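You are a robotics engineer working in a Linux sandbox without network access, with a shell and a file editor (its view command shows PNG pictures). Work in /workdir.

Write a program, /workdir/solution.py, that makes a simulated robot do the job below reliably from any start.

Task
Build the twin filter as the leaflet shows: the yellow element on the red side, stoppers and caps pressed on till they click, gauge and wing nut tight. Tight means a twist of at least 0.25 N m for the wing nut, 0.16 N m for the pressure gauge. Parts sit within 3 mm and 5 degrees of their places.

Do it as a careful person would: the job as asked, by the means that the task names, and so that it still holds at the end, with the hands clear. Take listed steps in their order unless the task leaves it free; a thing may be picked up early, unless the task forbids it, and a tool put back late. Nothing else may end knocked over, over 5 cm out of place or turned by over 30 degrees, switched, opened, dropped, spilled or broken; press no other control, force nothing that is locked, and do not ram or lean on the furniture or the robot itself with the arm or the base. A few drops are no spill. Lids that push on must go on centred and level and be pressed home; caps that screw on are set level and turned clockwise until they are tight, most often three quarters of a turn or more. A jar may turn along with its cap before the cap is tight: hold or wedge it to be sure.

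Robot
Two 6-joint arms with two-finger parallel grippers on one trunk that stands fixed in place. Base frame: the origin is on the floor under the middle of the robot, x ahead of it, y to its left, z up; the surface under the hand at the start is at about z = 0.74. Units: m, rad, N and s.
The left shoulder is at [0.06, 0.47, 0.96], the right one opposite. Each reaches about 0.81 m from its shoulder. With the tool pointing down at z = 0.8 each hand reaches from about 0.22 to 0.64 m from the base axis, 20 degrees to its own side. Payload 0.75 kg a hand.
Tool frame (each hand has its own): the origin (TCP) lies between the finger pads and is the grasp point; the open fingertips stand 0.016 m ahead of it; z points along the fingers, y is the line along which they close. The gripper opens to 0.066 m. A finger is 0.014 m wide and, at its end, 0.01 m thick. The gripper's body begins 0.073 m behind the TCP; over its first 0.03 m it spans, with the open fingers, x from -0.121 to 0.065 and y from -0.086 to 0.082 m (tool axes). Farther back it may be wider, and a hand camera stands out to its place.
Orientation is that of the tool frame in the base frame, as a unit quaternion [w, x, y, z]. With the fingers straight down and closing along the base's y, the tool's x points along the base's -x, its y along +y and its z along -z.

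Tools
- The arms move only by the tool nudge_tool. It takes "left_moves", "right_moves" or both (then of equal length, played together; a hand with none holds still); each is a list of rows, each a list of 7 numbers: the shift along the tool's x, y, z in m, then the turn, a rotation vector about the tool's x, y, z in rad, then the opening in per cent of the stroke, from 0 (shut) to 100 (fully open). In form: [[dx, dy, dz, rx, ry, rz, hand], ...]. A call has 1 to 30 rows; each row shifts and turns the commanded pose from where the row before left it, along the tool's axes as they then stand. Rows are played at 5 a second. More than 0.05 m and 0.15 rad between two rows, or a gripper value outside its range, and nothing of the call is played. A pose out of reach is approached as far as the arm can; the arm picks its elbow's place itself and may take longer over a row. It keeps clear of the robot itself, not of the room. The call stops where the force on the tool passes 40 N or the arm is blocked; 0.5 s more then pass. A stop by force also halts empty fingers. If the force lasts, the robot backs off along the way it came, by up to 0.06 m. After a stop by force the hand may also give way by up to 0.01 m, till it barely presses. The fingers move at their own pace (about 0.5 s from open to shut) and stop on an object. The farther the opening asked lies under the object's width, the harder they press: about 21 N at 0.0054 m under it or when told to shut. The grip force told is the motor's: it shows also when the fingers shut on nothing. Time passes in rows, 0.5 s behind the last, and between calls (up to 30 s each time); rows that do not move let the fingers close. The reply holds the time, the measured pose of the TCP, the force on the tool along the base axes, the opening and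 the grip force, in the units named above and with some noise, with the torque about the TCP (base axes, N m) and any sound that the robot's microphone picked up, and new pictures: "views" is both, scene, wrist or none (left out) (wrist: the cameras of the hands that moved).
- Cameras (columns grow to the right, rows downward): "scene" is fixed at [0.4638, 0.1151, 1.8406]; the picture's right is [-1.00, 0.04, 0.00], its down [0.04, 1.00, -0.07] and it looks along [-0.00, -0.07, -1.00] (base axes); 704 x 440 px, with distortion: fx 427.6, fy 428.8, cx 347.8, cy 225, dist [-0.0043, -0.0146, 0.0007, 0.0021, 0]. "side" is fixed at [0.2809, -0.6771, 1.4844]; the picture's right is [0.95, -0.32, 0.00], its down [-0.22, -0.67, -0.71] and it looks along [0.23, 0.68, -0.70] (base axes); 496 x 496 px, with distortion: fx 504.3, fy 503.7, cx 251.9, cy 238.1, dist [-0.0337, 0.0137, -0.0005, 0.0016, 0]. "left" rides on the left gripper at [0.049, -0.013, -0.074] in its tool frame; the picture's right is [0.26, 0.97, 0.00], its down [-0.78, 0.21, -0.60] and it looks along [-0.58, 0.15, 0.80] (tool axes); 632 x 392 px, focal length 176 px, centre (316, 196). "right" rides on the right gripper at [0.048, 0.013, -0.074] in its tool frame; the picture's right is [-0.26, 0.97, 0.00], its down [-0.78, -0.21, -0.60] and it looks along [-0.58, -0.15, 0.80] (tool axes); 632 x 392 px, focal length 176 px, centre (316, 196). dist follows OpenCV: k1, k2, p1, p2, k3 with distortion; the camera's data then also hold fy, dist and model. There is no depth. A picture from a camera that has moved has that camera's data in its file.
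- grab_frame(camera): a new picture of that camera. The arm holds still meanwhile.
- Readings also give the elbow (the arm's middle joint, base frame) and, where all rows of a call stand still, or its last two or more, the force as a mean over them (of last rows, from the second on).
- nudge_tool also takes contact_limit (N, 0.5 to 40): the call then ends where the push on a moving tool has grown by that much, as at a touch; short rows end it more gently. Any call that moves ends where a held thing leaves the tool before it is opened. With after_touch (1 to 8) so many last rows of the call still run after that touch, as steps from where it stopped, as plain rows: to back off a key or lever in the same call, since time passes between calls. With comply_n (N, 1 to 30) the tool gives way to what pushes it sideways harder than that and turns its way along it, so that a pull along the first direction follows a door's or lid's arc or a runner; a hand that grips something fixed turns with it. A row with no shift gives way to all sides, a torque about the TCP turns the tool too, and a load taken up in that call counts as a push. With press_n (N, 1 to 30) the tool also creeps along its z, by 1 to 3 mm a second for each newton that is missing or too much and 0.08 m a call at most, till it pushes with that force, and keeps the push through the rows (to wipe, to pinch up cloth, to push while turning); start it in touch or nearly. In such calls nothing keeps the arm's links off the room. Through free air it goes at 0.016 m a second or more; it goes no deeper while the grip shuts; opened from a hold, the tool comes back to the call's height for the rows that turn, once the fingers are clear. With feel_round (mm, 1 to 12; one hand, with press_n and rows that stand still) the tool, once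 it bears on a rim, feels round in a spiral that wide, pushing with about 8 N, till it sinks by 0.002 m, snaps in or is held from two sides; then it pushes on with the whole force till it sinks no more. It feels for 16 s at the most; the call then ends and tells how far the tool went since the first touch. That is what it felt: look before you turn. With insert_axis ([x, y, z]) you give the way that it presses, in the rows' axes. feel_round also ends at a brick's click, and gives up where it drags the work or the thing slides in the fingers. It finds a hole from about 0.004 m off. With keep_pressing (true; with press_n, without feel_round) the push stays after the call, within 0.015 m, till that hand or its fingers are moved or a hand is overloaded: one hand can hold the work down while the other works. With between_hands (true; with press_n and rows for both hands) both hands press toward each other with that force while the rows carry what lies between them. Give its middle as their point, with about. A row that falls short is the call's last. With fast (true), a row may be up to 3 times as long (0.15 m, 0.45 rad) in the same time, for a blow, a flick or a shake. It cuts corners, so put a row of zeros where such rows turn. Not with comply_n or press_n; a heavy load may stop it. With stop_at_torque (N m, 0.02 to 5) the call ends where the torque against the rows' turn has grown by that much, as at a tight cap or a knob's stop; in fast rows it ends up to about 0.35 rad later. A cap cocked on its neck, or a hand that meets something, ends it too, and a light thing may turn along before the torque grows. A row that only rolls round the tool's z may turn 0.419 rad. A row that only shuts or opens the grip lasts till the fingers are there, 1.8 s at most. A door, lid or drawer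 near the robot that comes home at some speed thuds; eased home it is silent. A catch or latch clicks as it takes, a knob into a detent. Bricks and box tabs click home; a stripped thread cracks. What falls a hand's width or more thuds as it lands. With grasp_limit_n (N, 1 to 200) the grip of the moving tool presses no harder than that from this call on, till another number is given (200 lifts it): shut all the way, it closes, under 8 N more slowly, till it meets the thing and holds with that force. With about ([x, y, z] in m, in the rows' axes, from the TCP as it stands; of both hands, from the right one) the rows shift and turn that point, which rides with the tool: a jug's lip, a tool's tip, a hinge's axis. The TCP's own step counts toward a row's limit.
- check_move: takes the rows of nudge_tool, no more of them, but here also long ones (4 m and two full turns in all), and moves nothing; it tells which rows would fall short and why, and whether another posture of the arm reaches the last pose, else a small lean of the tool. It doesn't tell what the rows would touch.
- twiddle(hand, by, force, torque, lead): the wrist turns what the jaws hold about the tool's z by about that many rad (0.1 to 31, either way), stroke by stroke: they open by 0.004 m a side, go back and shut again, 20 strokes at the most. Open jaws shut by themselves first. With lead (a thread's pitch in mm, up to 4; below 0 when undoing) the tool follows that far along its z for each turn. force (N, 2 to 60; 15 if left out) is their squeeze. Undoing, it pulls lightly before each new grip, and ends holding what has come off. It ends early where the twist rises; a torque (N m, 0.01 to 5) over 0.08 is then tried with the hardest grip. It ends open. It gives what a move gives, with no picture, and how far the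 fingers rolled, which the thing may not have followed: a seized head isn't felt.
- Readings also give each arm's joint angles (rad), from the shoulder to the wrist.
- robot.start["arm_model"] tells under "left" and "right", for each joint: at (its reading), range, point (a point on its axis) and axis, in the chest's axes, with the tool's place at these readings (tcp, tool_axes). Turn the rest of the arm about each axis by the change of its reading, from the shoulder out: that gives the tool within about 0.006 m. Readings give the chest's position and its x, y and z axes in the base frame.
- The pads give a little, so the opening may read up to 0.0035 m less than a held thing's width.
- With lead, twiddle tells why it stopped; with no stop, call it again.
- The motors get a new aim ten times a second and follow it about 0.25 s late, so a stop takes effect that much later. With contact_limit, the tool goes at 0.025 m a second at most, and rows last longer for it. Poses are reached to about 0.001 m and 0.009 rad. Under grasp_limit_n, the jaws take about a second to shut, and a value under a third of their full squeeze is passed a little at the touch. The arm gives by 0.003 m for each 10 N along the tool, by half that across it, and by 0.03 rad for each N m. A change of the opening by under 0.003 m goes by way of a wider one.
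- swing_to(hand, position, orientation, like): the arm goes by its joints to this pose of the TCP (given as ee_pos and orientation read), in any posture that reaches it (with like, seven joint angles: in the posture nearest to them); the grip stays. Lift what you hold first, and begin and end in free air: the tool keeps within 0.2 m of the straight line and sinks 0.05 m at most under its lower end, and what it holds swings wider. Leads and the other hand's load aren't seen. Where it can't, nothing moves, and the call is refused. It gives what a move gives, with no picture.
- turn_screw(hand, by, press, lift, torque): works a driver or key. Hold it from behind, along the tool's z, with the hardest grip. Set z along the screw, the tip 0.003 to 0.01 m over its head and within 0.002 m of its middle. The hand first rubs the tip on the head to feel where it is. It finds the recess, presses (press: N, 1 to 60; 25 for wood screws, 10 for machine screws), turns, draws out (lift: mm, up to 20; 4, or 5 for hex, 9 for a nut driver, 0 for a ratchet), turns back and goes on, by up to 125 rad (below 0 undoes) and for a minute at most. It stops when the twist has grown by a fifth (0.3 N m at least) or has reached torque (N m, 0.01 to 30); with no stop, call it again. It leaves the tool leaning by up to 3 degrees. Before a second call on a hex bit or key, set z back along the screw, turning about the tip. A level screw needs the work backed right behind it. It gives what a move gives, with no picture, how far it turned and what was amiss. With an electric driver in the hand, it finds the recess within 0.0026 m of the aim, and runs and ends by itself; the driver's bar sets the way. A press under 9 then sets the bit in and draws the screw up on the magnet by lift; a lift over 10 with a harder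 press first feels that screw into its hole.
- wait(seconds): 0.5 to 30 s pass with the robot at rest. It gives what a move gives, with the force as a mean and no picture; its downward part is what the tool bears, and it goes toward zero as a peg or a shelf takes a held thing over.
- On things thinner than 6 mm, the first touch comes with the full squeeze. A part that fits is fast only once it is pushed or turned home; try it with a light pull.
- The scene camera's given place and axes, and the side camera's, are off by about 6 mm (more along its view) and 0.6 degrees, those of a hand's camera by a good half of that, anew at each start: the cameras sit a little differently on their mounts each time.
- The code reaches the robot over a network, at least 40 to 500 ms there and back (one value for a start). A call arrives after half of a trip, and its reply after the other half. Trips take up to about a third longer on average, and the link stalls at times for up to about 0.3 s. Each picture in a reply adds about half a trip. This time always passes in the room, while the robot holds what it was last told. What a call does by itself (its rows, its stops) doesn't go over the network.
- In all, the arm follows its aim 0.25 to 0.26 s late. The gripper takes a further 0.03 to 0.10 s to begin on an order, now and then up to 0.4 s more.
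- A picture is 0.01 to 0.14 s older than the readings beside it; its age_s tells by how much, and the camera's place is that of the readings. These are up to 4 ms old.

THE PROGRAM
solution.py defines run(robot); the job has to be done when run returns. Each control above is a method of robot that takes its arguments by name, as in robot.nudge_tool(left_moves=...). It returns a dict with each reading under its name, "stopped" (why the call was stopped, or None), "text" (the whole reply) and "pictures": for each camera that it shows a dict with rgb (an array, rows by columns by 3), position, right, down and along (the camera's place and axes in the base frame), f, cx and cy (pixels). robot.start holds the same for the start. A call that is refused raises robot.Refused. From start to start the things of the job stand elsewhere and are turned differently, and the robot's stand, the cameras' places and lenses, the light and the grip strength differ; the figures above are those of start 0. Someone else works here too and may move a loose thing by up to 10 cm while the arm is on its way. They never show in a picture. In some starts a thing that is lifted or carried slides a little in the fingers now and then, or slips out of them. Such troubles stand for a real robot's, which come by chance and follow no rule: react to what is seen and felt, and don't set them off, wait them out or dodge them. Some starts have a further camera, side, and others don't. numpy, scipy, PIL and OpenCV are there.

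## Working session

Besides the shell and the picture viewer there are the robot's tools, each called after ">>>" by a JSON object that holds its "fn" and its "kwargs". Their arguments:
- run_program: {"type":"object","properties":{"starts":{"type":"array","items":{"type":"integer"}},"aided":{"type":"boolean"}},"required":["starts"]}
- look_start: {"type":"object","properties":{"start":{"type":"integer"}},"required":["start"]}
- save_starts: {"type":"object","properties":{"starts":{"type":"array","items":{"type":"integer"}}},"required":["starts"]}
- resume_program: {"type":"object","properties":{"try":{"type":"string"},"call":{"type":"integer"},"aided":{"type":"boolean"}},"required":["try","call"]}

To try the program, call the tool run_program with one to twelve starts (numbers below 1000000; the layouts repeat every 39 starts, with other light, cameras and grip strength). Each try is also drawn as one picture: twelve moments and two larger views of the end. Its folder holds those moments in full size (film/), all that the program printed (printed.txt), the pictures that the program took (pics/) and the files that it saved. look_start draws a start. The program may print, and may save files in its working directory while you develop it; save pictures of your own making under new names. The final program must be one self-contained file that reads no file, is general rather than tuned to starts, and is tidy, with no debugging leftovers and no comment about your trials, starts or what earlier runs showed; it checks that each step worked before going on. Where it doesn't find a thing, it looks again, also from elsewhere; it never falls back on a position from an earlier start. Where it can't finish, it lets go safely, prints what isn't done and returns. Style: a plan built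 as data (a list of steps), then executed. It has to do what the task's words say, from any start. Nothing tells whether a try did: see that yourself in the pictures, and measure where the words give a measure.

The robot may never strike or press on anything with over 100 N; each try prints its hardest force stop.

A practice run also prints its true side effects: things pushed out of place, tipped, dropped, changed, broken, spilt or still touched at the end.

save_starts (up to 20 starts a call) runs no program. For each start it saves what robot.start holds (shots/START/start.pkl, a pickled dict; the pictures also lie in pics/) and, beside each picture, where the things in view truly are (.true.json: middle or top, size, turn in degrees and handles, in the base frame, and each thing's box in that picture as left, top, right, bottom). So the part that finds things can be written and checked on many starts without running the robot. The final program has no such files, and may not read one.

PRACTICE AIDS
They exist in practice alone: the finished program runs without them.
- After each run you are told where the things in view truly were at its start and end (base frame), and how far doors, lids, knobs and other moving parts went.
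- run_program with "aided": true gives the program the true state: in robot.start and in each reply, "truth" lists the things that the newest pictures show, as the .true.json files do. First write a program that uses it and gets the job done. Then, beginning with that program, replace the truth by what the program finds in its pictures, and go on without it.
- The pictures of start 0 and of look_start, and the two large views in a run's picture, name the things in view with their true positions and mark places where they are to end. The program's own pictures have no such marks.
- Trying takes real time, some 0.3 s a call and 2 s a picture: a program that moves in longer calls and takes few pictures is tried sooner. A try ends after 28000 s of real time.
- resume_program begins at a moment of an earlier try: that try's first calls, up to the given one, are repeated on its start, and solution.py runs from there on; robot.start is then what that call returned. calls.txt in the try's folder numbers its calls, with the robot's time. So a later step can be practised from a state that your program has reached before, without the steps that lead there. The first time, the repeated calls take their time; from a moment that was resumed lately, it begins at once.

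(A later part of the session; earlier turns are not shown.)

```bash
cd /workdir; cat src/c_arm.py src/e_parts.py
```

```text
from b_shapes import *  #dev


# ---------------------------------------------------------------- the arms

SHOULDER = np.array([0.06, 0.47, 0.0])
UPPER_ARM = np.array([0.0596, 0.0, 0.3])
FOREARM = 0.3
HAND = 0.1997
STROKE = 0.066
JOINT_LOW = np.array([-2.9, -1.7, 0.42, -2.9, 0.1, -2.97])
JOINT_HIGH = np.array([2.9, 1.17, 2.95, 2.9, 2.14, 2.97])
STIFFNESS = np.array([43.0, 265.0, 227.0, 10.0, 37.0, 10.4])
LINK_WEIGHTS = (7.8, 10.9, 11.3)
ROW_SHIFT, ROW_TURN, MOST_ROWS = 0.045, 0.14, 30


class Trouble(Exception):
    """A step did not go as planned; it may be tried again."""


class Lost(Trouble):
    """Things may no longer be where they were thought to be."""


def turns(axis, angles):
    """A stack of rotations about one of the coordinate axes."""
    cos, sin = np.cos(angles), np.sin(angles)
    a, b = (axis + 1) % 3, (axis + 2) % 3
    stack = np.zeros(np.shape(angles) + (3, 3))
    stack[..., axis, axis] = 1
    stack[..., a, a], stack[..., a, b], stack[..., b, a], stack[..., b, b] = cos, -sin, sin, cos
    return stack


def frames(origins, axes):
    origins = np.asarray(origins, float)
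    stack = np.zeros(np.broadcast_shapes(origins.shape[:-1], axes.shape[:-2]) + (4, 4))
    stack[..., :3, :3], stack[..., :3, 3], stack[..., 3, 3] = axes, origins, 1
    return stack


def pointing(azimuth, lean):
    """Tool axes for fingers that point down, leaning towards the azimuth, and close level."""
    return turns(2, azimuth) @ np.diag([-1.0, 1.0, -1.0]) @ turns(1, -np.asarray(lean, float))


class Linkage:
    """The geometry of one arm. Joint vectors and poses may come in stacks."""

    def __init__(self, root):
        self.root, self.shoulder = root, root[:3, 3]

    def links(self, joints):
        """Elbow, wrist, tool pose and the six joint axes."""
        link, axes = self.root[:3, :3], []
        for index, axis in enumerate((2, 1, 1, 2, 1, 2)):
            link = link @ turns(axis, joints[..., index])
            axes.append(link[..., axis])
            if index == 1:
                elbow = self.shoulder + link @ UPPER_ARM
        wrist = elbow + FOREARM * axes[3]
        return elbow, wrist, frames(wrist + HAND * axes[5], link), np.stack(axes, -2)

    def forward(self, joints):
        return self.links(joints)[2]

    def inverse(self, poses):
        """Joint angles for tool poses, elbow up; a wrist out of reach gives a straight elbow."""
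        poses = inverse(self.root) @ poses
        x, y, z = np.moveaxis(poses[..., :3, 3] - HAND * poses[..., :3, 2], -1, 0)
        upper, kink = norm(UPPER_ARM), math.atan2(UPPER_ARM[0], UPPER_ARM[2])
        bend = np.arccos(((x * x + y * y + z * z - upper ** 2 - FOREARM ** 2) / (2 * upper * FOREARM)).clip(-1, 1))
        waist = np.arctan2(y, x)
        lift = np.arctan2(np.hypot(x, y), z) - np.arctan2(FOREARM * np.sin(bend), upper + FOREARM * np.cos(bend))
        rest = np.swapaxes(turns(2, waist) @ turns(1, lift + bend), -1, -2) @ poses[..., :3, :3]
        return np.stack([waist, lift - kink, bend + kink, np.arctan2(rest[..., 1, 2], rest[..., 0, 2]),
                         np.arccos(rest[..., 2, 2].clip(-1, 1)), np.arctan2(rest[..., 2, 1], -rest[..., 2, 0])], -1)

    def jacobian(self, joints):
        """The tool's twist for each joint's turn, one joint a column."""
        elbow, wrist, tool, axes = self.links(joints)
        pivots = np.array([self.shoulder, self.shoulder, elbow, wrist, wrist, wrist])
        return np.c_[np.cross(axes, tool[:3, 3] - pivots), axes].T

    def burden(self, joints):
        """The torque of the arm's own weight on each joint."""
        elbow, wrist, tool, axes = self.links(joints)
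        pivots = np.array([self.shoulder, self.shoulder, elbow, wrist, wrist, wrist])
        centres = (0.24 * self.shoulder + 0.76 * elbow, (elbow + wrist) / 2, apply(tool, (-0.01, 0, -0.11)))
        torque = np.zeros(6)
        for centre, weight, carriers in zip(centres, LINK_WEIGHTS, (2, 3, 6)):
            torque[:carriers] -= weight * np.cross(axes, centre - pivots)[:carriers, 2]
        return torque


class Play:
    """Learns how far each joint's command has to lead the joint, for sag and for friction.

    The lead is: drift + sag * load + sense * (friction + growth * |load|). A Kalman filter keeps
    these terms, and with them the error of the commanded pose, which the robot does not tell.
    """

    def __init__(self):
        drift, sag = [0, 0, 5e-3, 0, 0, 0], [0, -0.5, -0.5, -0.1, -0.1, 0]
        friction, growth = [3.5e-3, 12e-3, 4e-3, 3.5e-3, 4.5e-3, 3.5e-3], [0, 0.25, 0.3, 0.1, 0.1, 0]
        self.terms = np.r_[drift, sag, friction, growth]
        doubt = np.r_[[0.002] * 3, [0.01] * 3, [3e-3] * 6, [0.2] * 6, 1e-3, 4e-3, 3e-3, [1.5e-3] * 3, [0.1] * 6]
        self.cov = np.diag(doubt ** 2)

    @staticmethod
    def basis(load, sense):
        return np.hstack([np.eye(6), np.diag(load), np.diag(sense), np.diag(sense * np.abs(load))])

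    def lead(self, load, sense):
        return self.basis(load, sense) @ self.terms

    def forget_command(self):
        self.cov[:6], self.cov[:, :6] = 0, 0
        self.cov[:6, :6] = spread(5, 1)

    def sure(self):
        return np.trace(self.cov[:3, :3]) < (6 * MM) ** 2

    def learn(self, lead, load, sense, travel, jacobian):
        """Takes in the lead seen after a free move; gives the twist by which the command is off."""
        self.cov[6:12, 6:12] += np.eye(6) * 3e-3 ** 2 * min(1.0, 0.02 + norm(travel))
        basis = self.basis(load, sense)
        rows = np.hstack([-np.linalg.inv(jacobian), basis])
        scatter = np.where(np.abs(travel) > 2e-3, 2e-3, 6e-3)
        gain = self.cov @ rows.T @ np.linalg.inv(rows @ self.cov @ rows.T + np.diag(scatter ** 2))
        change = gain @ (lead - basis @ self.terms)
        self.cov -= gain @ rows @ self.cov
        self.terms += change[6:]
        return change[:6]


class Arm:
    """Moves one arm along joint paths. Joints and poses are the true ones: readings plus offsets."""

    def __init__(self, robot, side):
        self.robot, self.side = robot, side
        sign = 1 if side == "left" else -1
        self.linkage = self.nominal = Linkage(frame(np.round(robot.start["chest position"], 2) + SHOULDER * (1, sign, 1)))
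        self.signs = np.array([-sign, 1, 1, -sign, 1, -sign])
        right, down = np.array([0.256 * sign, 0.9667, 0]), np.array([-0.7757, 0.2056 * sign, -0.5966])
        axes = Rotation.from_matrix(np.array([right, down, np.cross(right, down)]).T).as_matrix()
        self.mount = frame((0.0486, -0.013 * sign, -0.074), axes)
        self.offsets, self.sense, self.play = np.zeros(6), np.zeros(6), Play()
        self.jaws, self.heard = STROKE, []
        self.part = self.held = self.grasp = None
        self.take(robot.start)
        self.command = self.nominal.forward(self.read)

    def take(self, reply):
        self.reply = reply
        self.read = np.array(reply[self.side + "_joint angles"])[[0, 1, 3, 4, 5, 6]] * self.signs
        self.opening, self.twist = reply[self.side + "_opening"], reply[self.side + "_ft_torque"][2]
        self.heard += [line for line in reply["text"].lower().splitlines() if line.startswith("heard")]

    @property
    def joints(self):
        return self.read + self.offsets

    @property
    def pose(self):
        return self.linkage.forward(self.joints)

    def solve(self, poses):
        return self.linkage.inverse(poses)

    def room(self, joints):
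        """How far the joints are from the nearest end of their ranges; below 0 out of reach."""
        read = joints - self.offsets
        return np.minimum(np.minimum(read - JOINT_LOW, JOINT_HIGH - read).min(-1), joints[..., 2] - JOINT_LOW[2])

    def aim(self, joints, sense):
        """The joint command under which the arm comes to rest at these joints."""
        return joints - self.offsets + self.play.lead(self.linkage.burden(joints) / STIFFNESS, sense)

    def lag(self):
        """How far each joint stands behind its command, beyond its play."""
        return self.nominal.inverse(self.command) - self.aim(self.joints, self.sense)

    def send(self, aims, views="none", **options):
        """Plays joint commands as rows of tool moves; a stop ends them with Trouble."""
        poses, last = [], self.command
        for goal in self.nominal.forward(np.array(aims)):
            twist = offset(last, goal)
            count = math.ceil(max(norm(twist[:3]) / ROW_SHIFT, norm(twist[3:]) / ROW_TURN, 1e-3))
            poses += [nudged(last, twist * (index + 1) / count) for index in range(count)]
            last = goal
        while poses:
            batch, poses = [self.command] + poses[:MOST_ROWS], poses[MOST_ROWS:]
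            steps = [inverse(start) @ end for start, end in zip(batch, batch[1:])]
            rows = [np.r_[step[:3, 3], rotvec(step[:3, :3]), 100 * self.jaws / STROKE].tolist() for step in steps]
            try:
                self.take(self.robot.nudge_tool(**{self.side + "_moves": rows}, views=views, **options))
            except self.robot.Refused as refusal:
                raise Trouble(f"the {self.side} arm refused a move: {refusal}") from refusal
            self.command = batch[-1]
            if "out of reach" in self.reply["text"] and not self.reply["stopped"]:
                self.command = self.nominal.forward(self.aim(self.joints, self.sense))
                self.play.forget_command()
            if self.reply["stopped"]:
                self.command, self.sense = self.nominal.forward(self.read), np.zeros(6)
                self.play.forget_command()
                raise Lost(f"the {self.side} arm was stopped: {self.reply['stopped']}")

    def follow(self, path, wrench=None, free=True, **options):
        """Goes through the joint waypoints, taking up each joint's play before it turns back.

        A wrench (force and torque about the TCP) is what the tool is to exert meanwhile.
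        """
        start = here = self.joints
        aims = []
        for index, goal in enumerate(path):
            sense = np.where(np.abs(goal - here) > 1e-3, np.sign(goal - here), self.sense)
            if index == 0 and norm(sense - self.sense) > 0 and len(path) > 1:
                aims.append(self.aim(here, sense))
            self.sense, here = sense, goal
            aims.append(self.aim(goal, sense))
            if wrench is not None:
                aims[-1] += self.linkage.jacobian(goal).T @ wrench / STIFFNESS
        self.send(aims + aims[-1:] * 2, **options)
        if free and wrench is None and (np.abs(self.lag()).max() < 0.06 or not self.play.sure()):
            aimed, reach = self.nominal.inverse(self.command), self.command[:3, 3] - self.nominal.shoulder
            twist = self.play.learn(aimed - self.read, self.linkage.burden(self.joints) / STIFFNESS, self.sense,
                                    self.joints - start, lever(-reach) @ self.nominal.jacobian(aimed))
            self.command = nudged(self.command, lever(reach) @ twist)

    def line(self, goal, pitch=0.01, start=None):
        """Joint waypoints for a straight move of the tool."""
        start = self.pose if start is None else start
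        twist = offset(start, goal)
        count = math.ceil(max(norm(twist[:3]), 0.15 * norm(twist[3:]), 1e-6) / pitch)
        return self.solve(np.array([nudged(start, twist * (index + 1) / count) for index in range(count)]))

    def glide(self, goal, pitch=0.01, **options):
        path = self.line(goal, pitch)
        if self.room(path).min() < -0.06:
            raise Trouble(f"the {self.side} arm cannot reach that far")
        self.follow(path, **options)

    def lift(self, rise):
        """Goes straight up, as far as the arm can."""
        path = self.line(shifted(self.pose, UP * rise))
        path = path[np.cumprod(self.room(path) > min(-0.03, self.room(self.joints))).astype(bool)]
        if len(path):
            self.follow(path)

    def settle(self, goal, within=0.8 * MM, point=(0, 0, 0), tries=6):
        """Corrects the pose till that point of the tool is where it should be; gives the miss."""
        for attempt in range(tries + 1):
            miss = norm(apply(goal, point) - apply(self.pose, point))
            if attempt == tries or (miss < within and norm(offset(self.pose, goal)[3:]) < 0.6 * DEG):
                return miss
            self.glide(goal)

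    def stay(self, rows=1, **options):
        self.send([self.nominal.inverse(self.command)] * rows, **options)

    def grip(self, width, **options):
        """Opens or shuts the jaws where the arm stands and waits till they are there."""
        self.jaws = min(max(width, 0.0), STROKE)
        self.stay(3, **options)
from d_fitting import *  #dev


# ---------------------------------------------------------------- the things of the job

def base_shape():
    rounds = [(0, 17.8, 3.6, 0, 29.8, 184.4), (0, -36, 11.6, 5.6, 29.8, 41.3)]
    marks = [[(x, -55.7, z) for x, z in ((-44.8, 11.9), (44.8, 11.9), (44.8, 24.2), (-44.8, 24.2), (-44.8, 11.9))]]
    rim = [(0, 70), (69.4, 70), (69.4, 61.2), (76.8, 61.2), (76.8, 70), (111.7, 70), (122, 59.7), (122, 45.7),
           (113.2, 45.7), (113.2, 38.3), (122, 38.3), (122, 0)]
    for side in (-1, 1):
        rounds += [(58 * side, 17.8, *sizes) for sizes in ((20.7, 0, 29.8, 43.7), (18, 0, 46, 46), (7, 0, 46, 65.7))]
        rounds += [(82 * side, -36, *sizes) for sizes in ((15.7, 0, 29.8, 32.2), (7.05, 0, 32.2, 43.9), (5.5, 4, 46.3, 46.3))]
        marks += [[(x * side, y * half, 8) for x, y in rim] for half in (-1, 1)]
    plate = [(x, y, z) for x, y in box(-122, 122, -70, 70, 10.3) for z in (0, 7.6)]
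    return Shape(rounds, [(box(-104.5, 104.5, -55.7, 51.8), 9.8, 29.8)], marks, [plate])


def board_shapes():
    """The two wooden boards that are fixed to the table beside the base."""
    posts = [(x, y, radius, bore, 8.8, 20.8) for x in (-45, 45) for y, radius, bore in ((30, 18.9, 0), (-45, 12.9, 8))]
    rests = [(box(x - 19, x + 19, y - 1.9, y + 1.9), 8.8, 14.8) for x in (-45, 45) for y in (10.5, 49.5)]
    pegs = [(-45, -35, 11.9, 5.1, 8.8, 20), (45, -35, 3, 0, 8.8, 15.2)]
    rails = [(box(x - 4.7, x + 4.7, 15, 64.6), 8.8, 18) for x in (-45, 45)]
    return (Shape(posts, [(box(-84.7, 84.7, -69.7, 69.7), 0.5, 8.8)] + rests),
            Shape(pegs, [(box(-94.9, 94.9, -69.7, 69.7), 0.5, 8.8)] + rails))


def leaflet_shape():
    sheet = [(-208, 0, 4), (208, 0, 4), (208, 149, 261), (-208, 149, 261)]
    return Shape(marks=[sheet + sheet[:1]], lumps=[sheet + [(x, y, 0) for x in (-208, 208) for y in (0, 160)]], pitch=6)


@lru_cache(None)
def finger_shape(half_mm):
    """Both fingers, as they hide things from the hand's camera."""
    blade = [(8, 0, 16), (-1, 0, 16), (8, 2, 16), (-1, 2, 16), (19, 5, -37), (19, 23, -37), (-23, 6, -50),
             (-23, 25, -50), (19, 7, -58), (19, 25, -58), (-21, 7, -58), (-21, 25, -58)]
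    knuckle = [(x, y, z) for x, z in ((19, -36), (27, -41), (30, -49), (27, -56), (19, -58)) for y in (5.5, 25)]
    root = [(x, y, z) for x in (-20, 20) for y in (7, 25) for z in (-58, -73)]
    lumps = [[(x, side * (half_mm + y), z) for x, y, z in lump] for lump in (blade, knuckle, root) for side in (-1, 1)]
    rail = [(x, y, z) for x in (-25, 22) for y in (-100, 100) for z in (-69, -90)]
    return Shape(marks=[[(8, half_mm, 16), (-1, half_mm, 16)]], lumps=lumps + [rail])


def circle(radius, z, x=0.0):
    angles = np.linspace(0, 2 * math.pi, max(12, int(1.5 * radius)) + 1)
    return [(x + radius * math.cos(angle), radius * math.sin(angle), z) for angle in angles]


def turned(*pieces, bands=(), pitch=2.0):
    """A round part from its pieces (radius, bore, bottom, top) and the bands (radius, z) round it."""
    return Shape([(0, 0, *piece) for piece in pieces], marks=[circle(*band) for band in bands], pitch=pitch)


def nut_shape():
    wing = [(8, 2.9), (13.1, 4.4), (23.6, 14.2), (23.8, 23.8), (19.2, 27), (11.1, 21.9), (7.6, 13)]
    marks = [[(side * x, y, z) for x, z in wing] for side in (-1, 1) for y in (-2.45, 2.45)]
    marks += [[(side * x, y, z) for y in (-2.45, 2.45)] for side in (-1, 1) for x, z in wing[2:6]]
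    lumps = [[(side * x, y, z) for x, z in wing for y in (-2.45, 2.45)] for side in (-1, 1)]
    return Shape([(0, 0, 8.7, 4.4, 0.7, 12.9)], marks=marks, lumps=lumps, pitch=1.5)


def yoke_shape():
    holes = [circle(radius, z, x) for x, radius in ((-58.1, 5.85), (0, 4.75), (58.1, 5.85)) for z in (0.4, 11.6)]
    return Shape(slabs=[(box(-75, 75, -12.9, 12.9), 0.4, 11.6)], marks=holes, pitch=2.0)


@dataclass(frozen=True)
class Grip:
    """A way to hold a part: its width there and how low the fingertips reach on it, in mm.

    With cant, the hand comes tipped sideways and the part rights itself between the pads. A grip
    that is not firm slips off under a hard twist.
    """
    width: float
    tips: float
    along: float = 0.0
    azimuth: float = 0.0
    cant: float = 0.0
    cost: float = 0.0
    firm: bool = True


@dataclass(frozen=True, eq=False)
class Kind:
    """A sort of part. Its origin lies under its middle as it stands; sizes are in mm.

    rests are the tilts about its x, in degrees, at which it can lie on a level surface.
    """
    name: str
    paints: str
    shape: Shape
    height: float
    grips: tuple
    rests: tuple
    count: int = 1
    round: bool = True
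    reversible: bool = False


BASE, BOARDS, LEAFLET = base_shape(), board_shapes(), leaflet_shape()
BOARD_TOP, BLOCK_TOP = 9 * MM, 30 * MM
CAP_SHAPE = turned((11.87, 0, 0.7, 17.2), bands=((7.4, 0.7),), pitch=1.5)
ELEMENT_SHAPE = turned((16.7, 7.6, 0.5, 74.9), bands=((16.7, 5.5), (16.7, 70.4)))
ELEMENT_GRIPS = (Grip(34, 53), Grip(34, 35, cost=0.6))
GAUGE_SHAPE = turned((4.75, 0, 0.8, 8.9), (7.7, 0, 8.9, 17.6), (20, 0, 17.6, 33.7), (17.84, 0, 35, 35))
STOPPER_SHAPE = turned((7.1, 0, 1, 10.5), (15.96, 0, 10.5, 13.5), (7.64, 0, 13.5, 26.5), pitch=1.5)
TUBE_SHAPE = turned((24.8, 22.2, 1.2, 114.9), bands=((25.45, 23.3), (25.45, 81.8)), pitch=2.5)
LID_SHAPE = turned((21.35, 0, 2.5, 8.6), (26.25, 0, 8.6, 20.2), (4.7, 0, 20.2, 28.7))
YOKE_GRIPS = tuple(Grip(26, 5 if cant else 2, along, cant=cant * DEG, cost=(along / 22) ** 2 + 0.3 * abs(cant))
                   for along in (0, -18, 18, -46, 46) for cant in (0, -10, 10))
NUT_GRIPS = (Grip(48, 14, azimuth=math.pi / 2, firm=False), Grip(18, 5, cost=0.3))

GAUGE = Kind("pressure gauge", "black grey", GAUGE_SHAPE, 35, (Grip(40, 20),), (0, 48, 90, 180))
RED_CAP = Kind("red port cap", "red", CAP_SHAPE, 18, (Grip(24, 4.5),), (0, 90, 180))
BLUE_CAP = Kind("blue port cap", "blue", CAP_SHAPE, 18, (Grip(24, 4.5),), (0, 90, 180))
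RING = Kind("seal ring", "black", turned((26.75, 21.8, 0.8, 4.6)), 5, (Grip(54, 0.6),), (0, 17), count=2,
            reversible=True)
YELLOW_ELEMENT = Kind("yellow filter element", "yellow", ELEMENT_SHAPE, 75, ELEMENT_GRIPS, (0, 90, 180))
WHITE_ELEMENT = Kind("white filter element", "grey", ELEMENT_SHAPE, 75, ELEMENT_GRIPS, (0, 90, 180))
STOPPER = Kind("green stopper", "green", STOPPER_SHAPE, 27, (Grip(16, 15.5), Grip(32, 6, cost=2)), (0, 46, 123, 180),
               count=2)
TUBE = Kind("polished tube", "black grey", TUBE_SHAPE, 115, (Grip(50, 92), Grip(50, 60, cost=0.6)), (0, 90), count=2)
LID = Kind("tube lid", "grey", LID_SHAPE, 30, (Grip(53, 8.5),), (0, 90, 157), count=2)
YOKE = Kind("blue yoke", "blue", yoke_shape(), 12, YOKE_GRIPS, (0, 90), round=False, reversible=True)
NUT = Kind("wing nut", "yellow", nut_shape(), 27, NUT_GRIPS, (0, 90, 180), round=False)
EDGEWISE_YOKE = Kind("blue yoke", "blue", Shape(slabs=[(box(-75, 75, -5.6, 5.6), 0.4, 25.6)], pitch=2.0), 26,
                     tuple(Grip(53, 17, along, cost=abs(along) / 40) for along in (0, -25, 25)), (0,), round=False)
KINDS = (YOKE, RED_CAP, BLUE_CAP, YELLOW_ELEMENT, WHITE_ELEMENT, LID, GAUGE, STOPPER, TUBE, RING, NUT)


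@dataclass(frozen=True)
class Step:
    """One step of the leaflet: a part, where its origin goes on the base and how it is put on.

    mouths are the heights over that place at which the part may catch on its way down, and rest the
    height at which it stops by itself, all in mm. onto is the kind of part that it sits on, where
    that is not the base; twist is the least twist of a screwed part; berth is the least gap, in mm,
    that the hand keeps from other things.
    """
    name: str
    kind: Kind
    place: tuple
    way: str
    mouths: tuple
    rest: float = 0.0
    onto: Kind = None
    twist: float = 0.0
    berth: float = 1.2

    @property
    def seat(self):
        return frame(np.array(self.place) * MM)


@dataclass(eq=False)
class Part:
    """One part as it is known. Once it is on the base it has its step and its pose on the base.

    doubted tells that it once seemed to have moved; twist is what it last took to turn it.
    """
    kind: Kind
    pose: np.ndarray
    cov: np.ndarray
    step: Step = None
    on_base: np.ndarray = None
    done: bool = False
    doubted: bool = False
    twist: float = 0.0

    @property
    def middle(self):
        return apply(self.pose, self.kind.shape.middle)

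    @property
    def top(self):
        return apply(self.pose, self.kind.shape.points)[:, 2].max()


SEATS = (("red", -58), ("blue", 58))
PLAN = [
    Step("screw in the pressure gauge", GAUGE, (0, -36, 34.3), "screw", (7,), 3.3, twist=0.16, berth=4.5),
    Step("press the red cap on the red port", RED_CAP, (-82, -36, 32.5), "press", (14,), 1.5),
    Step("press the blue cap on the blue port", BLUE_CAP, (82, -36, 32.5), "press", (14,), 1.5),
    *[Step(f"lay a seal ring on the {side} side", RING, (x, 17.8, 29.8), "lay", (39, 16), 2) for side, x in SEATS],
    Step("set the yellow element on the red side", YELLOW_ELEMENT, (-58, 17.8, 46), "lay", (22.5,)),
    Step("set the white element on the blue side", WHITE_ELEMENT, (58, 17.8, 46), "lay", (22.5,)),
    Step("press a stopper into the yellow element", STOPPER, (-58, 17.8, 111), "press", (10,), 1, YELLOW_ELEMENT),
    Step("press a stopper into the white element", STOPPER, (58, 17.8, 111), "press", (10,), 1, WHITE_ELEMENT),
    *[Step(f"set a tube on the {side} side", TUBE, (x, 17.8, 34.8), "lay", (103, 11)) for side, x in SEATS],
    *[Step(f"put a lid on the {side} side", LID, (x, 17.8, 141.8), "lay", (8,), onto=TUBE) for side, x in SEATS],
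    Step("lay the yoke over the rod and the lids", YOKE, (0, 17.8, 161.8), "lay", (22.6, 8.7)),
    Step("screw on the wing nut", NUT, (0, 17.8, 173.8), "screw", (10.6,), 7.5, twist=0.25),
]
```

```bash
cd /workdir; cat src/j_handling.py
```

```text
from i_cell import *  #dev


# ---------------------------------------------------------------- handling one part

SNUG, SLIPPED = spread((1.2, 0.6, 1.2), (0.7, 0.8, 0.7)), spread((4, 0.6, 4), (1.2, 10, 1.2))
NOTCH = 2.5 * DEG


def push(tool, held, force):
    """The wrench at the TCP that presses a held part down."""
    return np.r_[-UP * force, np.cross(tool[:3, :3] @ held[:3, 3], -UP * force)]


class Hand:
    """Picks parts up with one arm, puts them down and fits them, watching with the hand's camera."""

    def __init__(self, cell, arm):
        self.cell, self.arm = cell, arm
        self.say = cell.robot.say  #dev

    def reach(self, pose):
        self.cell.go(self.arm, self.arm.solve(pose))

    # ---- picking up

    def choose_grasp(self, part, wanted, stay):
        """The cheapest grasp, given what each grip and lean will cost later; with stay, one near the hand."""
        part.pose = levelled(part.kind, part.pose)
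        tools = part.pose @ approach_table(part.kind)
        costs = rate_picks(self.cell.space(self.arm), part.kind, part.pose) + wanted[..., None]
        costs += 2 * stay * np.linalg.norm(tools[..., :3, :3] - self.arm.pose[:3, :3], axis=(-1, -2))
        if not np.isfinite(costs.min()):
            raise Trouble(f"the {part.kind.name} offers no grasp")
        best = np.unravel_index(costs.argmin(), costs.shape)
        self.say('  grasp', best[0], 'lean %.0f az %d cost %.1f' % (LEANS[best[1]] / DEG, best[2], costs[best]))  #dev
        return part.kind.grips[best[0]], tools[best], inverse(grasp_table(part.kind)[best])

    def sight(self, part):
        """Fits a loose part in a new picture and checks those near it; gives how far that moved it."""
        cell, shape, before = self.cell, part.kind.shape, part.middle
        picture = cell.look(self.arm)
        views, close = cell.views([picture], shape, part.pose), part.cov + spread((1.2, 1.2, 0.3), (0.2, 0.2, 0.1))
        wide = close + spread((4, 4, 2), (5, 5, 0.1 if part.kind.round and math.sin(tilt(part.pose)) < 0.3 else 5))
        fit, jumped = track(views, shape, part.pose, close, wide)
        self.say('  sight %.2f %d sur %.0f' % (fit.score, fit.count, fit.surprise), jumped, tw(offset(part.pose, fit.pose)))  #dev
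        if fit.score < 0.35 or fit.surprise > 35:
            cell.parts.remove(part)
            raise Lost(f"the {part.kind.name} is not where it was")
        part.pose, part.cov = fit.pose, fit.cov + spread(0.4, 0.15)
        part.pose = cell.grounded(part)
        if shape in (CAP_SHAPE, STOPPER_SHAPE):
            other = locate(views, shape, upended(shape, fit.pose), spread(1, 2), 2, 500)
            self.say('  upended %.2f %d merits %.1f %.1f' % (other.score, other.count, fit.merit(), other.merit()))  #dev
            if other.merit() > 1.15 * fit.merit() + 0.3:
                part.pose = other.pose
                raise Trouble(f"the {part.kind.name} lies the other way up")
        cell.check(picture, [near for near in cell.loose() if near is not part and norm(near.middle - before) < 0.2])
        return norm(part.middle - before)

    def approach(self, part, wanted):
        """Brings the open hand just over the part, till two looks agree on where that is."""
        arm = self.arm
        for look in range(5):
            grip, tool, held = self.choose_grasp(part, wanted, stay=look > 0)
            arm.jaws = gape(grip)
            over = part.top - apply(tool, PAD)[2] + 6 * MM
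            stands = [shifted(tool, UP * (over + rise * MM)) for rise in ((7,) if look else (40, 28, 16))]
            joints = arm.solve(np.array(stands))
            usable = (arm.room(joints) > 0) & (self.cell.space(arm).clearance(joints, arm.jaws) > 3 * MM)
            self.reach(stands[usable.argmax() if usable.any() else -1])
            if self.sight(part) < 3 * MM and look:
                grip, tool, held = self.choose_grasp(part, wanted, stay=True)
                arm.jaws = gape(grip)
                self.reach(shifted(tool, UP * (over + 3 * MM)))
                arm.settle(shifted(tool, UP * (over + 3 * MM)), 1.5 * MM, PAD, 3)
                return grip, tool, held, over
        raise Lost(f"the {part.kind.name} does not keep still")

    def sink_to(self, tool):
        """Goes down to a pose close by, making up for the joints' friction."""
        for sink, allowed in ((-2, -math.inf), (0, 0.8), (1.5, 0.8), (3, 2), (5, 3), (7, 4)):
            self.arm.glide(shifted(tool, -UP * sink * MM), free=False)
            if self.arm.pose[2, 3] - tool[2, 3] < allowed * MM:
                self.say('  at grasp', sink, tw(offset(tool, self.arm.pose)))  #dev
                return
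        self.say('  short of grasp', tw(offset(tool, self.arm.pose)))  #dev
        raise Lost(f"the {self.arm.side} fingers met something")

    def take_hold(self, part, grip, tool, held):
        """Goes to the grasp from close by and shuts the jaws on the part."""
        arm = self.arm
        self.sink_to(tool)
        miss = inverse(arm.pose) @ tool
        arm.grip(0, grasp_limit_n=200)
        arm.stay(2)
        self.say('  gripped %.1f force %.1f' % (arm.opening * 1e3, arm.reply[arm.side + '_grasp_force']))  #dev
        if not -5 < arm.opening / MM - grip.width < 2:
            arm.grip(gape(grip))
            raise Lost(f"the jaws did not close on the {part.kind.name}")
        in_plane = offset(frame(PAD), miss @ frame(PAD)) * (1, 0, 1, 0, 1, 0)
        arm.part, arm.held = part, nudged(frame(PAD), in_plane) @ frame(-PAD) @ held
        arm.grasp = arm.held

    def pick(self, part, wanted):
        grip, tool, held, over = self.approach(part, wanted)
        self.take_hold(part, grip, tool, held)
        self.arm.lift(over + 15 * MM)
        self.see_held(self.cell.look(self.arm))

    def see_held(self, picture):
        """Fits the held part in the picture, as it may have slid in the fingers."""
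        arm, about_pad = self.arm, lever(self.arm.grasp[:3, 3] - PAD)
        close, wide = (turned_cov(arm.pose, about_pad @ cov @ about_pad.T) for cov in (SNUG, SLIPPED))
        fit, slid = track([picture], arm.part.kind.shape, arm.pose @ arm.grasp, close, wide)
        self.say('  held %.2f %d' % (fit.score, fit.count), slid and 'SLID', tw(offset(arm.grasp, inverse(arm.pose) @ fit.pose)), 'op %.1f' % (arm.opening * 1e3))  #dev
        if fit.score < 0.33 or not self.holds():
            raise Lost(f"the {arm.part.kind.name} does not sit in the fingers as it should")
        arm.held = inverse(arm.pose) @ fit.pose
        if slid:
            arm.grasp = arm.held

    def holds(self):
        return self.arm.part is not None and self.arm.opening > 3 * MM

    def topple(self, part):
        """Pushes a yoke that stands on its edge over, to the side where there is more room."""
        cell, arm = self.cell, self.arm
        grip, tool, _, _ = self.approach(part, np.zeros((len(part.kind.grips), len(LEANS))))
        cell.parts.remove(part)
        ends = [shifted(tool, way * 0.042 * tool[:3, 1]) for way in (-1, 1)]
        lying = [apply(shifted(part.pose, way * 0.02 * tool[:3, 1]), YOKE.shape.points + UP * 3 * MM) for way in (-1, 1)]
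        rooms = (cell.space(arm).clearance(arm.solve(np.array(ends)), STROKE).clip(None, 5 * MM)
                 + [gap_to(cell.bodies(), points).clip(None, 5 * MM).mean() / 2 for points in lying])
        self.sink_to(tool)
        arm.glide(ends[rooms.argmax()], pitch=5 * MM, free=False)
        arm.lift(0.05)

    # ---- setting down

    def goal(self, seat, height):
        """The tool pose that holds the part at that height over the seat."""
        now = self.arm.pose @ self.arm.held
        axes = rot(turn_between(now[:3, 2], seat[:3, 2])) @ now[:3, :3]
        if self.arm.part.kind is YOKE:
            axes = max((seat[:3, :3], seat[:3, :3] @ rot_z(math.pi)), key=lambda way: way[:, 0] @ now[:3, 0])
        return frame(seat[:3, 3] + UP * height, axes) @ inverse(self.arm.held)

    def height(self, seat):
        return (self.arm.pose @ self.arm.held)[2, 3] - seat[2, 3]

    def lower(self, seat, start, end):
        """Lowers the part in small steps till it is held up; gives the height it got to."""
        for aim in np.r_[np.arange(start, end + MM, -3 * MM), end]:
            self.arm.glide(self.goal(seat, aim), free=False)
            self.log(seat, 'to %.0f' % (aim * 1e3))  #dev
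            if self.height(seat) > aim + 5.5 * MM:
                break
        return self.height(seat)

    def let_go(self):
        """Eases off and opens the jaws; the part stays where it was held."""
        arm = self.arm
        arm.sense = np.zeros(6)
        arm.follow([arm.joints], wrench=push(arm.pose, arm.held, 2))
        arm.part.pose, arm.part.cov = arm.pose @ arm.held, spread(2, 1)
        arm.part = None
        arm.grip(arm.opening + 11 * MM)

    def withdraw(self, part):
        self.arm.lift(part.top - apply(self.arm.pose, PAD)[2] + 0.02)

    def placings(self, place):
        """The tool poses that would set the held part down at this place, and their costs."""
        arm = self.arm
        return rate_placings(self.cell.space(arm), arm.part.kind, place, inverse(arm.held), arm.opening, 0.01)

    def put_down(self, place, watch=True):
        """Sets the held part on the table at this place."""
        part, (tools, costs) = self.arm.part, self.placings(place)
        if not np.isfinite(costs.min()):
            raise Trouble(f"the {part.kind.name} cannot be set down there as it is held")
        self.reach(shifted(tools[costs.argmin()], UP * 0.02))
        if watch:
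            self.see_held(self.cell.look(self.arm))
        self.arm.glide(self.goal(place, 10 * MM))
        self.lower(place, 5 * MM, -4 * MM)
        self.let_go()
        part.pose, part.cov = shifted(place, (part.pose - place)[:3, 3] * (1, 1, 0)), spread((3, 3, 0.5), (0.5, 0.5, 2))
        self.withdraw(part)

    # ---- fitting on the base

    def see_seat(self, step):
        """Looks at the held part and at what it goes on; gives the seat's pose."""
        cell, picture = self.cell, self.cell.look(self.arm)
        self.see_held(picture)
        base = cell.see_base(self.arm, picture)
        seat = base @ step.seat
        for below in cell.parts:
            if below.kind is step.onto and below.step and below.step.place[0] == step.place[0]:
                pose, shape = base @ below.on_base, below.kind.shape
                fit = locate(cell.views([picture], shape, pose), shape, pose, spread((1, 1, 0.7), (0.8, 0.8, 0.1)), tries=400)
                self.say('  onto %.2f %d' % (fit.score, fit.count), tw(offset(seat, fit.pose @ inverse(pose) @ seat)))  #dev
                if fit.score > 0.35:
                    seat = fit.pose @ inverse(pose) @ seat
        return seat

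    def bring(self, step):
        """Carries the held part to just over its seat."""
        arm, space = self.arm, self.cell.space(self.arm)
        for slack in (2 * MM, 5 * MM):
            tools, costs = rate_fittings(space, step, self.cell.base, inverse(arm.held), arm.opening, slack)
            if np.isfinite(costs.min()):
                return self.reach(shifted(tools[costs.argmin()], UP * (step.mouths[0] + 12) * MM))
        raise Trouble(f"the {step.kind.name} cannot be fitted as it is held")

    def line_up(self, step, height, aside):
        """Centres the part at that height over its seat, shifted aside; gives that shifted seat."""
        for look in range(7):
            seat = shifted(self.see_seat(step), aside)
            miss = offset(self.arm.pose @ self.arm.held, self.goal(seat, height) @ self.arm.held)
            self.log(seat, 'hover')  #dev
            sideways = norm(miss[:2]) + 0.5 * step.kind.shape.reach * abs(miss[5])
            if (look and sideways < (0.5 + 0.1 * look) * MM and abs(miss[2]) < 3 * MM) or look == 6:
                return seat
            self.arm.glide(self.goal(seat, height + 2 * MM * (sideways > 2 * MM)))

    def insert(self, step):
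        """Brings the part down to where it rests by itself; where it catches, lifts it and tries again."""
        for index, mouth in enumerate(step.mouths):
            last = index == len(step.mouths) - 1
            floor = step.rest if last else max(step.mouths[index + 1] + 6, mouth - 20)
            for attempt in range(7):
                aside = rot_z(2.4 * attempt)[:, 0] * 0.45 * MM * math.sqrt(max(0, attempt - 1))
                seat = self.line_up(step, (mouth + 4) * MM, aside)
                height = self.lower(seat, mouth * MM, (floor - 4 * last) * MM) / MM
                if height < min(floor + 4, (floor + mouth) / 2):
                    break
                self.say('  STUCK')  #dev
                self.arm.glide(self.goal(seat, (mouth + 5) * MM), free=False)
            else:
                raise Trouble(f"the {step.kind.name} does not go on")
        return seat

    def clicked(self):
        """Whether the last sound of a catch was that of its taking hold."""
        sounds = [sound for sound in self.arm.heard if any(word in sound for word in ("snap", "click", "pop"))]
        return bool(sounds) and "pop" not in sounds[-1]

    def press(self, seat):
        """Presses harder and harder till the part clicks."""
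        arm, tool = self.arm, self.goal(seat, self.height(seat))
        for force in range(6, 25, 3):
            arm.follow([arm.solve(tool)], wrench=push(tool, arm.held, force))
            self.log(seat, 'F %d' % force)  #dev
            if self.clicked():
                return
        raise Trouble(f"the {arm.part.kind.name} does not click")

    def leave_on(self, step, seat, height=0.0):
        """Lets go of the part as one that is on the base."""
        part = self.arm.part
        yaw = heading((inverse(seat) @ self.arm.pose @ self.arm.held)[:3, 0])
        part.step, part.on_base = step, step.seat @ frame(UP * height, rot_z(yaw))
        self.let_go()
        self.cell.move_base(self.cell.base)

    def inspect(self, part):
        """Looks whether a part that was let go sits in its place; if not, it counts as loose again."""
        cell, shape, picture = self.cell, part.kind.shape, self.cell.look(self.arm)
        pose, yaw = cell.see_base(self.arm, picture) @ part.on_base, 0.1 if part.kind.round else 3
        fit, off = track(cell.views([picture], shape, pose), shape, pose, spread(1, (1, 1, yaw)), spread((3, 3, 6), (9, 9, yaw)))
        miss = inverse(pose) @ fit.pose
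        self.say('  inspect %.2f %d' % (fit.score, fit.count), off, tw(offset(pose, fit.pose)))  #dev
        askew = tilt(miss) > (12 if part.kind is RING else 7) * DEG
        if fit.score < 0.3 or askew or norm(apply(miss, shape.middle) - shape.middle) > 4.5 * MM:
            part.step, part.done, part.pose, part.cov = None, False, fit.pose, fit.cov + spread(1, 1)
            raise Lost(f"the {part.kind.name} does not sit in its place")

    # ---- screwing

    def arc(self, step, seat):
        """Joint waypoints, a notch apart, that turn the held part clockwise as far as the arm is free to."""
        arm, turnings = self.arm, frames(np.zeros(3), turns(2, -np.arange(1, 73) * NOTCH))
        path = arm.solve(seat @ turnings @ inverse(seat) @ self.goal(seat, self.height(seat)))
        gaps, rooms = self.cell.space(arm).clearance(path, arm.opening), arm.room(path)
        smooth = np.abs(np.diff(path, axis=0, prepend=path[:1])).max(1) < 0.15
        free = smooth & (gaps > min(step.berth * MM, gaps[0]) - MM) & (rooms > min(0, rooms[0]) - 0.01)
        return path[np.cumprod(free).astype(bool)]

    def stroke(self, step, seat, twist):
        """Turns the held part as far as it can or till it takes that twist; gives the angle and whether it did.

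        The joints' friction shows in the twist that is read, the more the more the tool leans.
        """
        arm, path, high = self.arm, self.arc(step, seat), self.height(seat) > 2.5 * MM
        friction, done, hard = 0.08 + 0.25 * math.sin(tilt(arm.pose)), 0, 0
        while hard < 2 and done < len(path):
            notches = 1 if hard else 2 if done and arm.part.twist > 0.6 * twist else 12 if high else 4
            arm.follow(path[done:done + notches][::-2][::-1], wrench=push(arm.pose, arm.held, 4))
            done, arm.part.twist = min(done + notches, len(path)), arm.twist - friction
            hard = hard + 1 if arm.part.twist > twist else 0
            self.log(seat, 'turn %d tq %.2f' % (round(done * NOTCH / DEG), arm.twist))  #dev
        return done * NOTCH, hard == 2

    def regrasps(self, part):
        """The grasps on a part on the base that allow a stroke: (cost, grip, tool in the part's frame, run)."""
        arm, space, found = self.arm, self.cell.space(self.arm, [part], alone=True), []
        for grip, table in zip(part.kind.grips, grasp_table(part.kind)):
            tools = frames(np.zeros(3), turns(2, AZIMUTHS)) @ table[:, :1]
            costs = grip.cost + rate_stands(space, part.pose @ tools, gape(grip), (2 * MM,), part.step.berth)
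            runs = stroke_runs(arm, part.pose @ tools, costs)
            costs = np.where(runs > 0, costs - 1.9 * runs + 0.7 * np.abs(tools[..., 2, 2] - arm.pose[2, 2]), np.inf)
            costs[:, (np.abs(np.sin(AZIMUTHS)) > 0.1) & (not part.kind.round)] = np.inf
            best = np.unravel_index(costs.argmin(), costs.shape)
            found.append((costs[best], grip, tools[best], runs[best]))
        return found

    def regrasp(self, part, grip, tool):
        """Takes hold of a part on the base anew; gives its seat, or None if it turns out to point another way."""
        cell, arm, shape = self.cell, self.arm, part.kind.shape
        arm.jaws = gape(grip) if part.kind.round else STROKE
        arm.stay(2)
        cell.go(arm, arm.solve(shifted(part.pose @ tool, UP * 2 * MM)), close=3 * MM)
        picture = cell.look(arm)
        base = cell.see_base(arm, picture)
        pose, doubt = base @ part.on_base, spread((0.5, 0.5, 1.5), (0.3, 0.3, 0.1 if part.kind.round else 8))
        views, yaws = cell.views([picture], shape, pose), [0] if part.kind.round else np.arange(-4, 4) * math.pi / 8
        fit = max((locate(views, shape, pose @ frame(axes=rot_z(yaw)), doubt, 2, 500) for yaw in yaws), key=Fit.merit)
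        self.say('  part %.2f' % fit.score, tw(offset(pose, fit.pose)), 'h %.1f' % ((inverse(base @ part.step.seat) @ fit.pose)[2, 3] * 1e3))  #dev
        if fit.score < 0.3:
            cell.parts.remove(part)
            raise Lost(f"the {part.kind.name} has left its place")
        change = offset(pose, fit.pose) * (0, 0, 1, 0, 0, 1)
        part.on_base = nudged(part.on_base, change)
        cell.move_base(cell.base)
        if abs(change[5]) > 30 * DEG:
            return None
        self.take_hold(part, grip, base @ part.on_base @ tool, inverse(tool))
        return base @ part.step.seat
```

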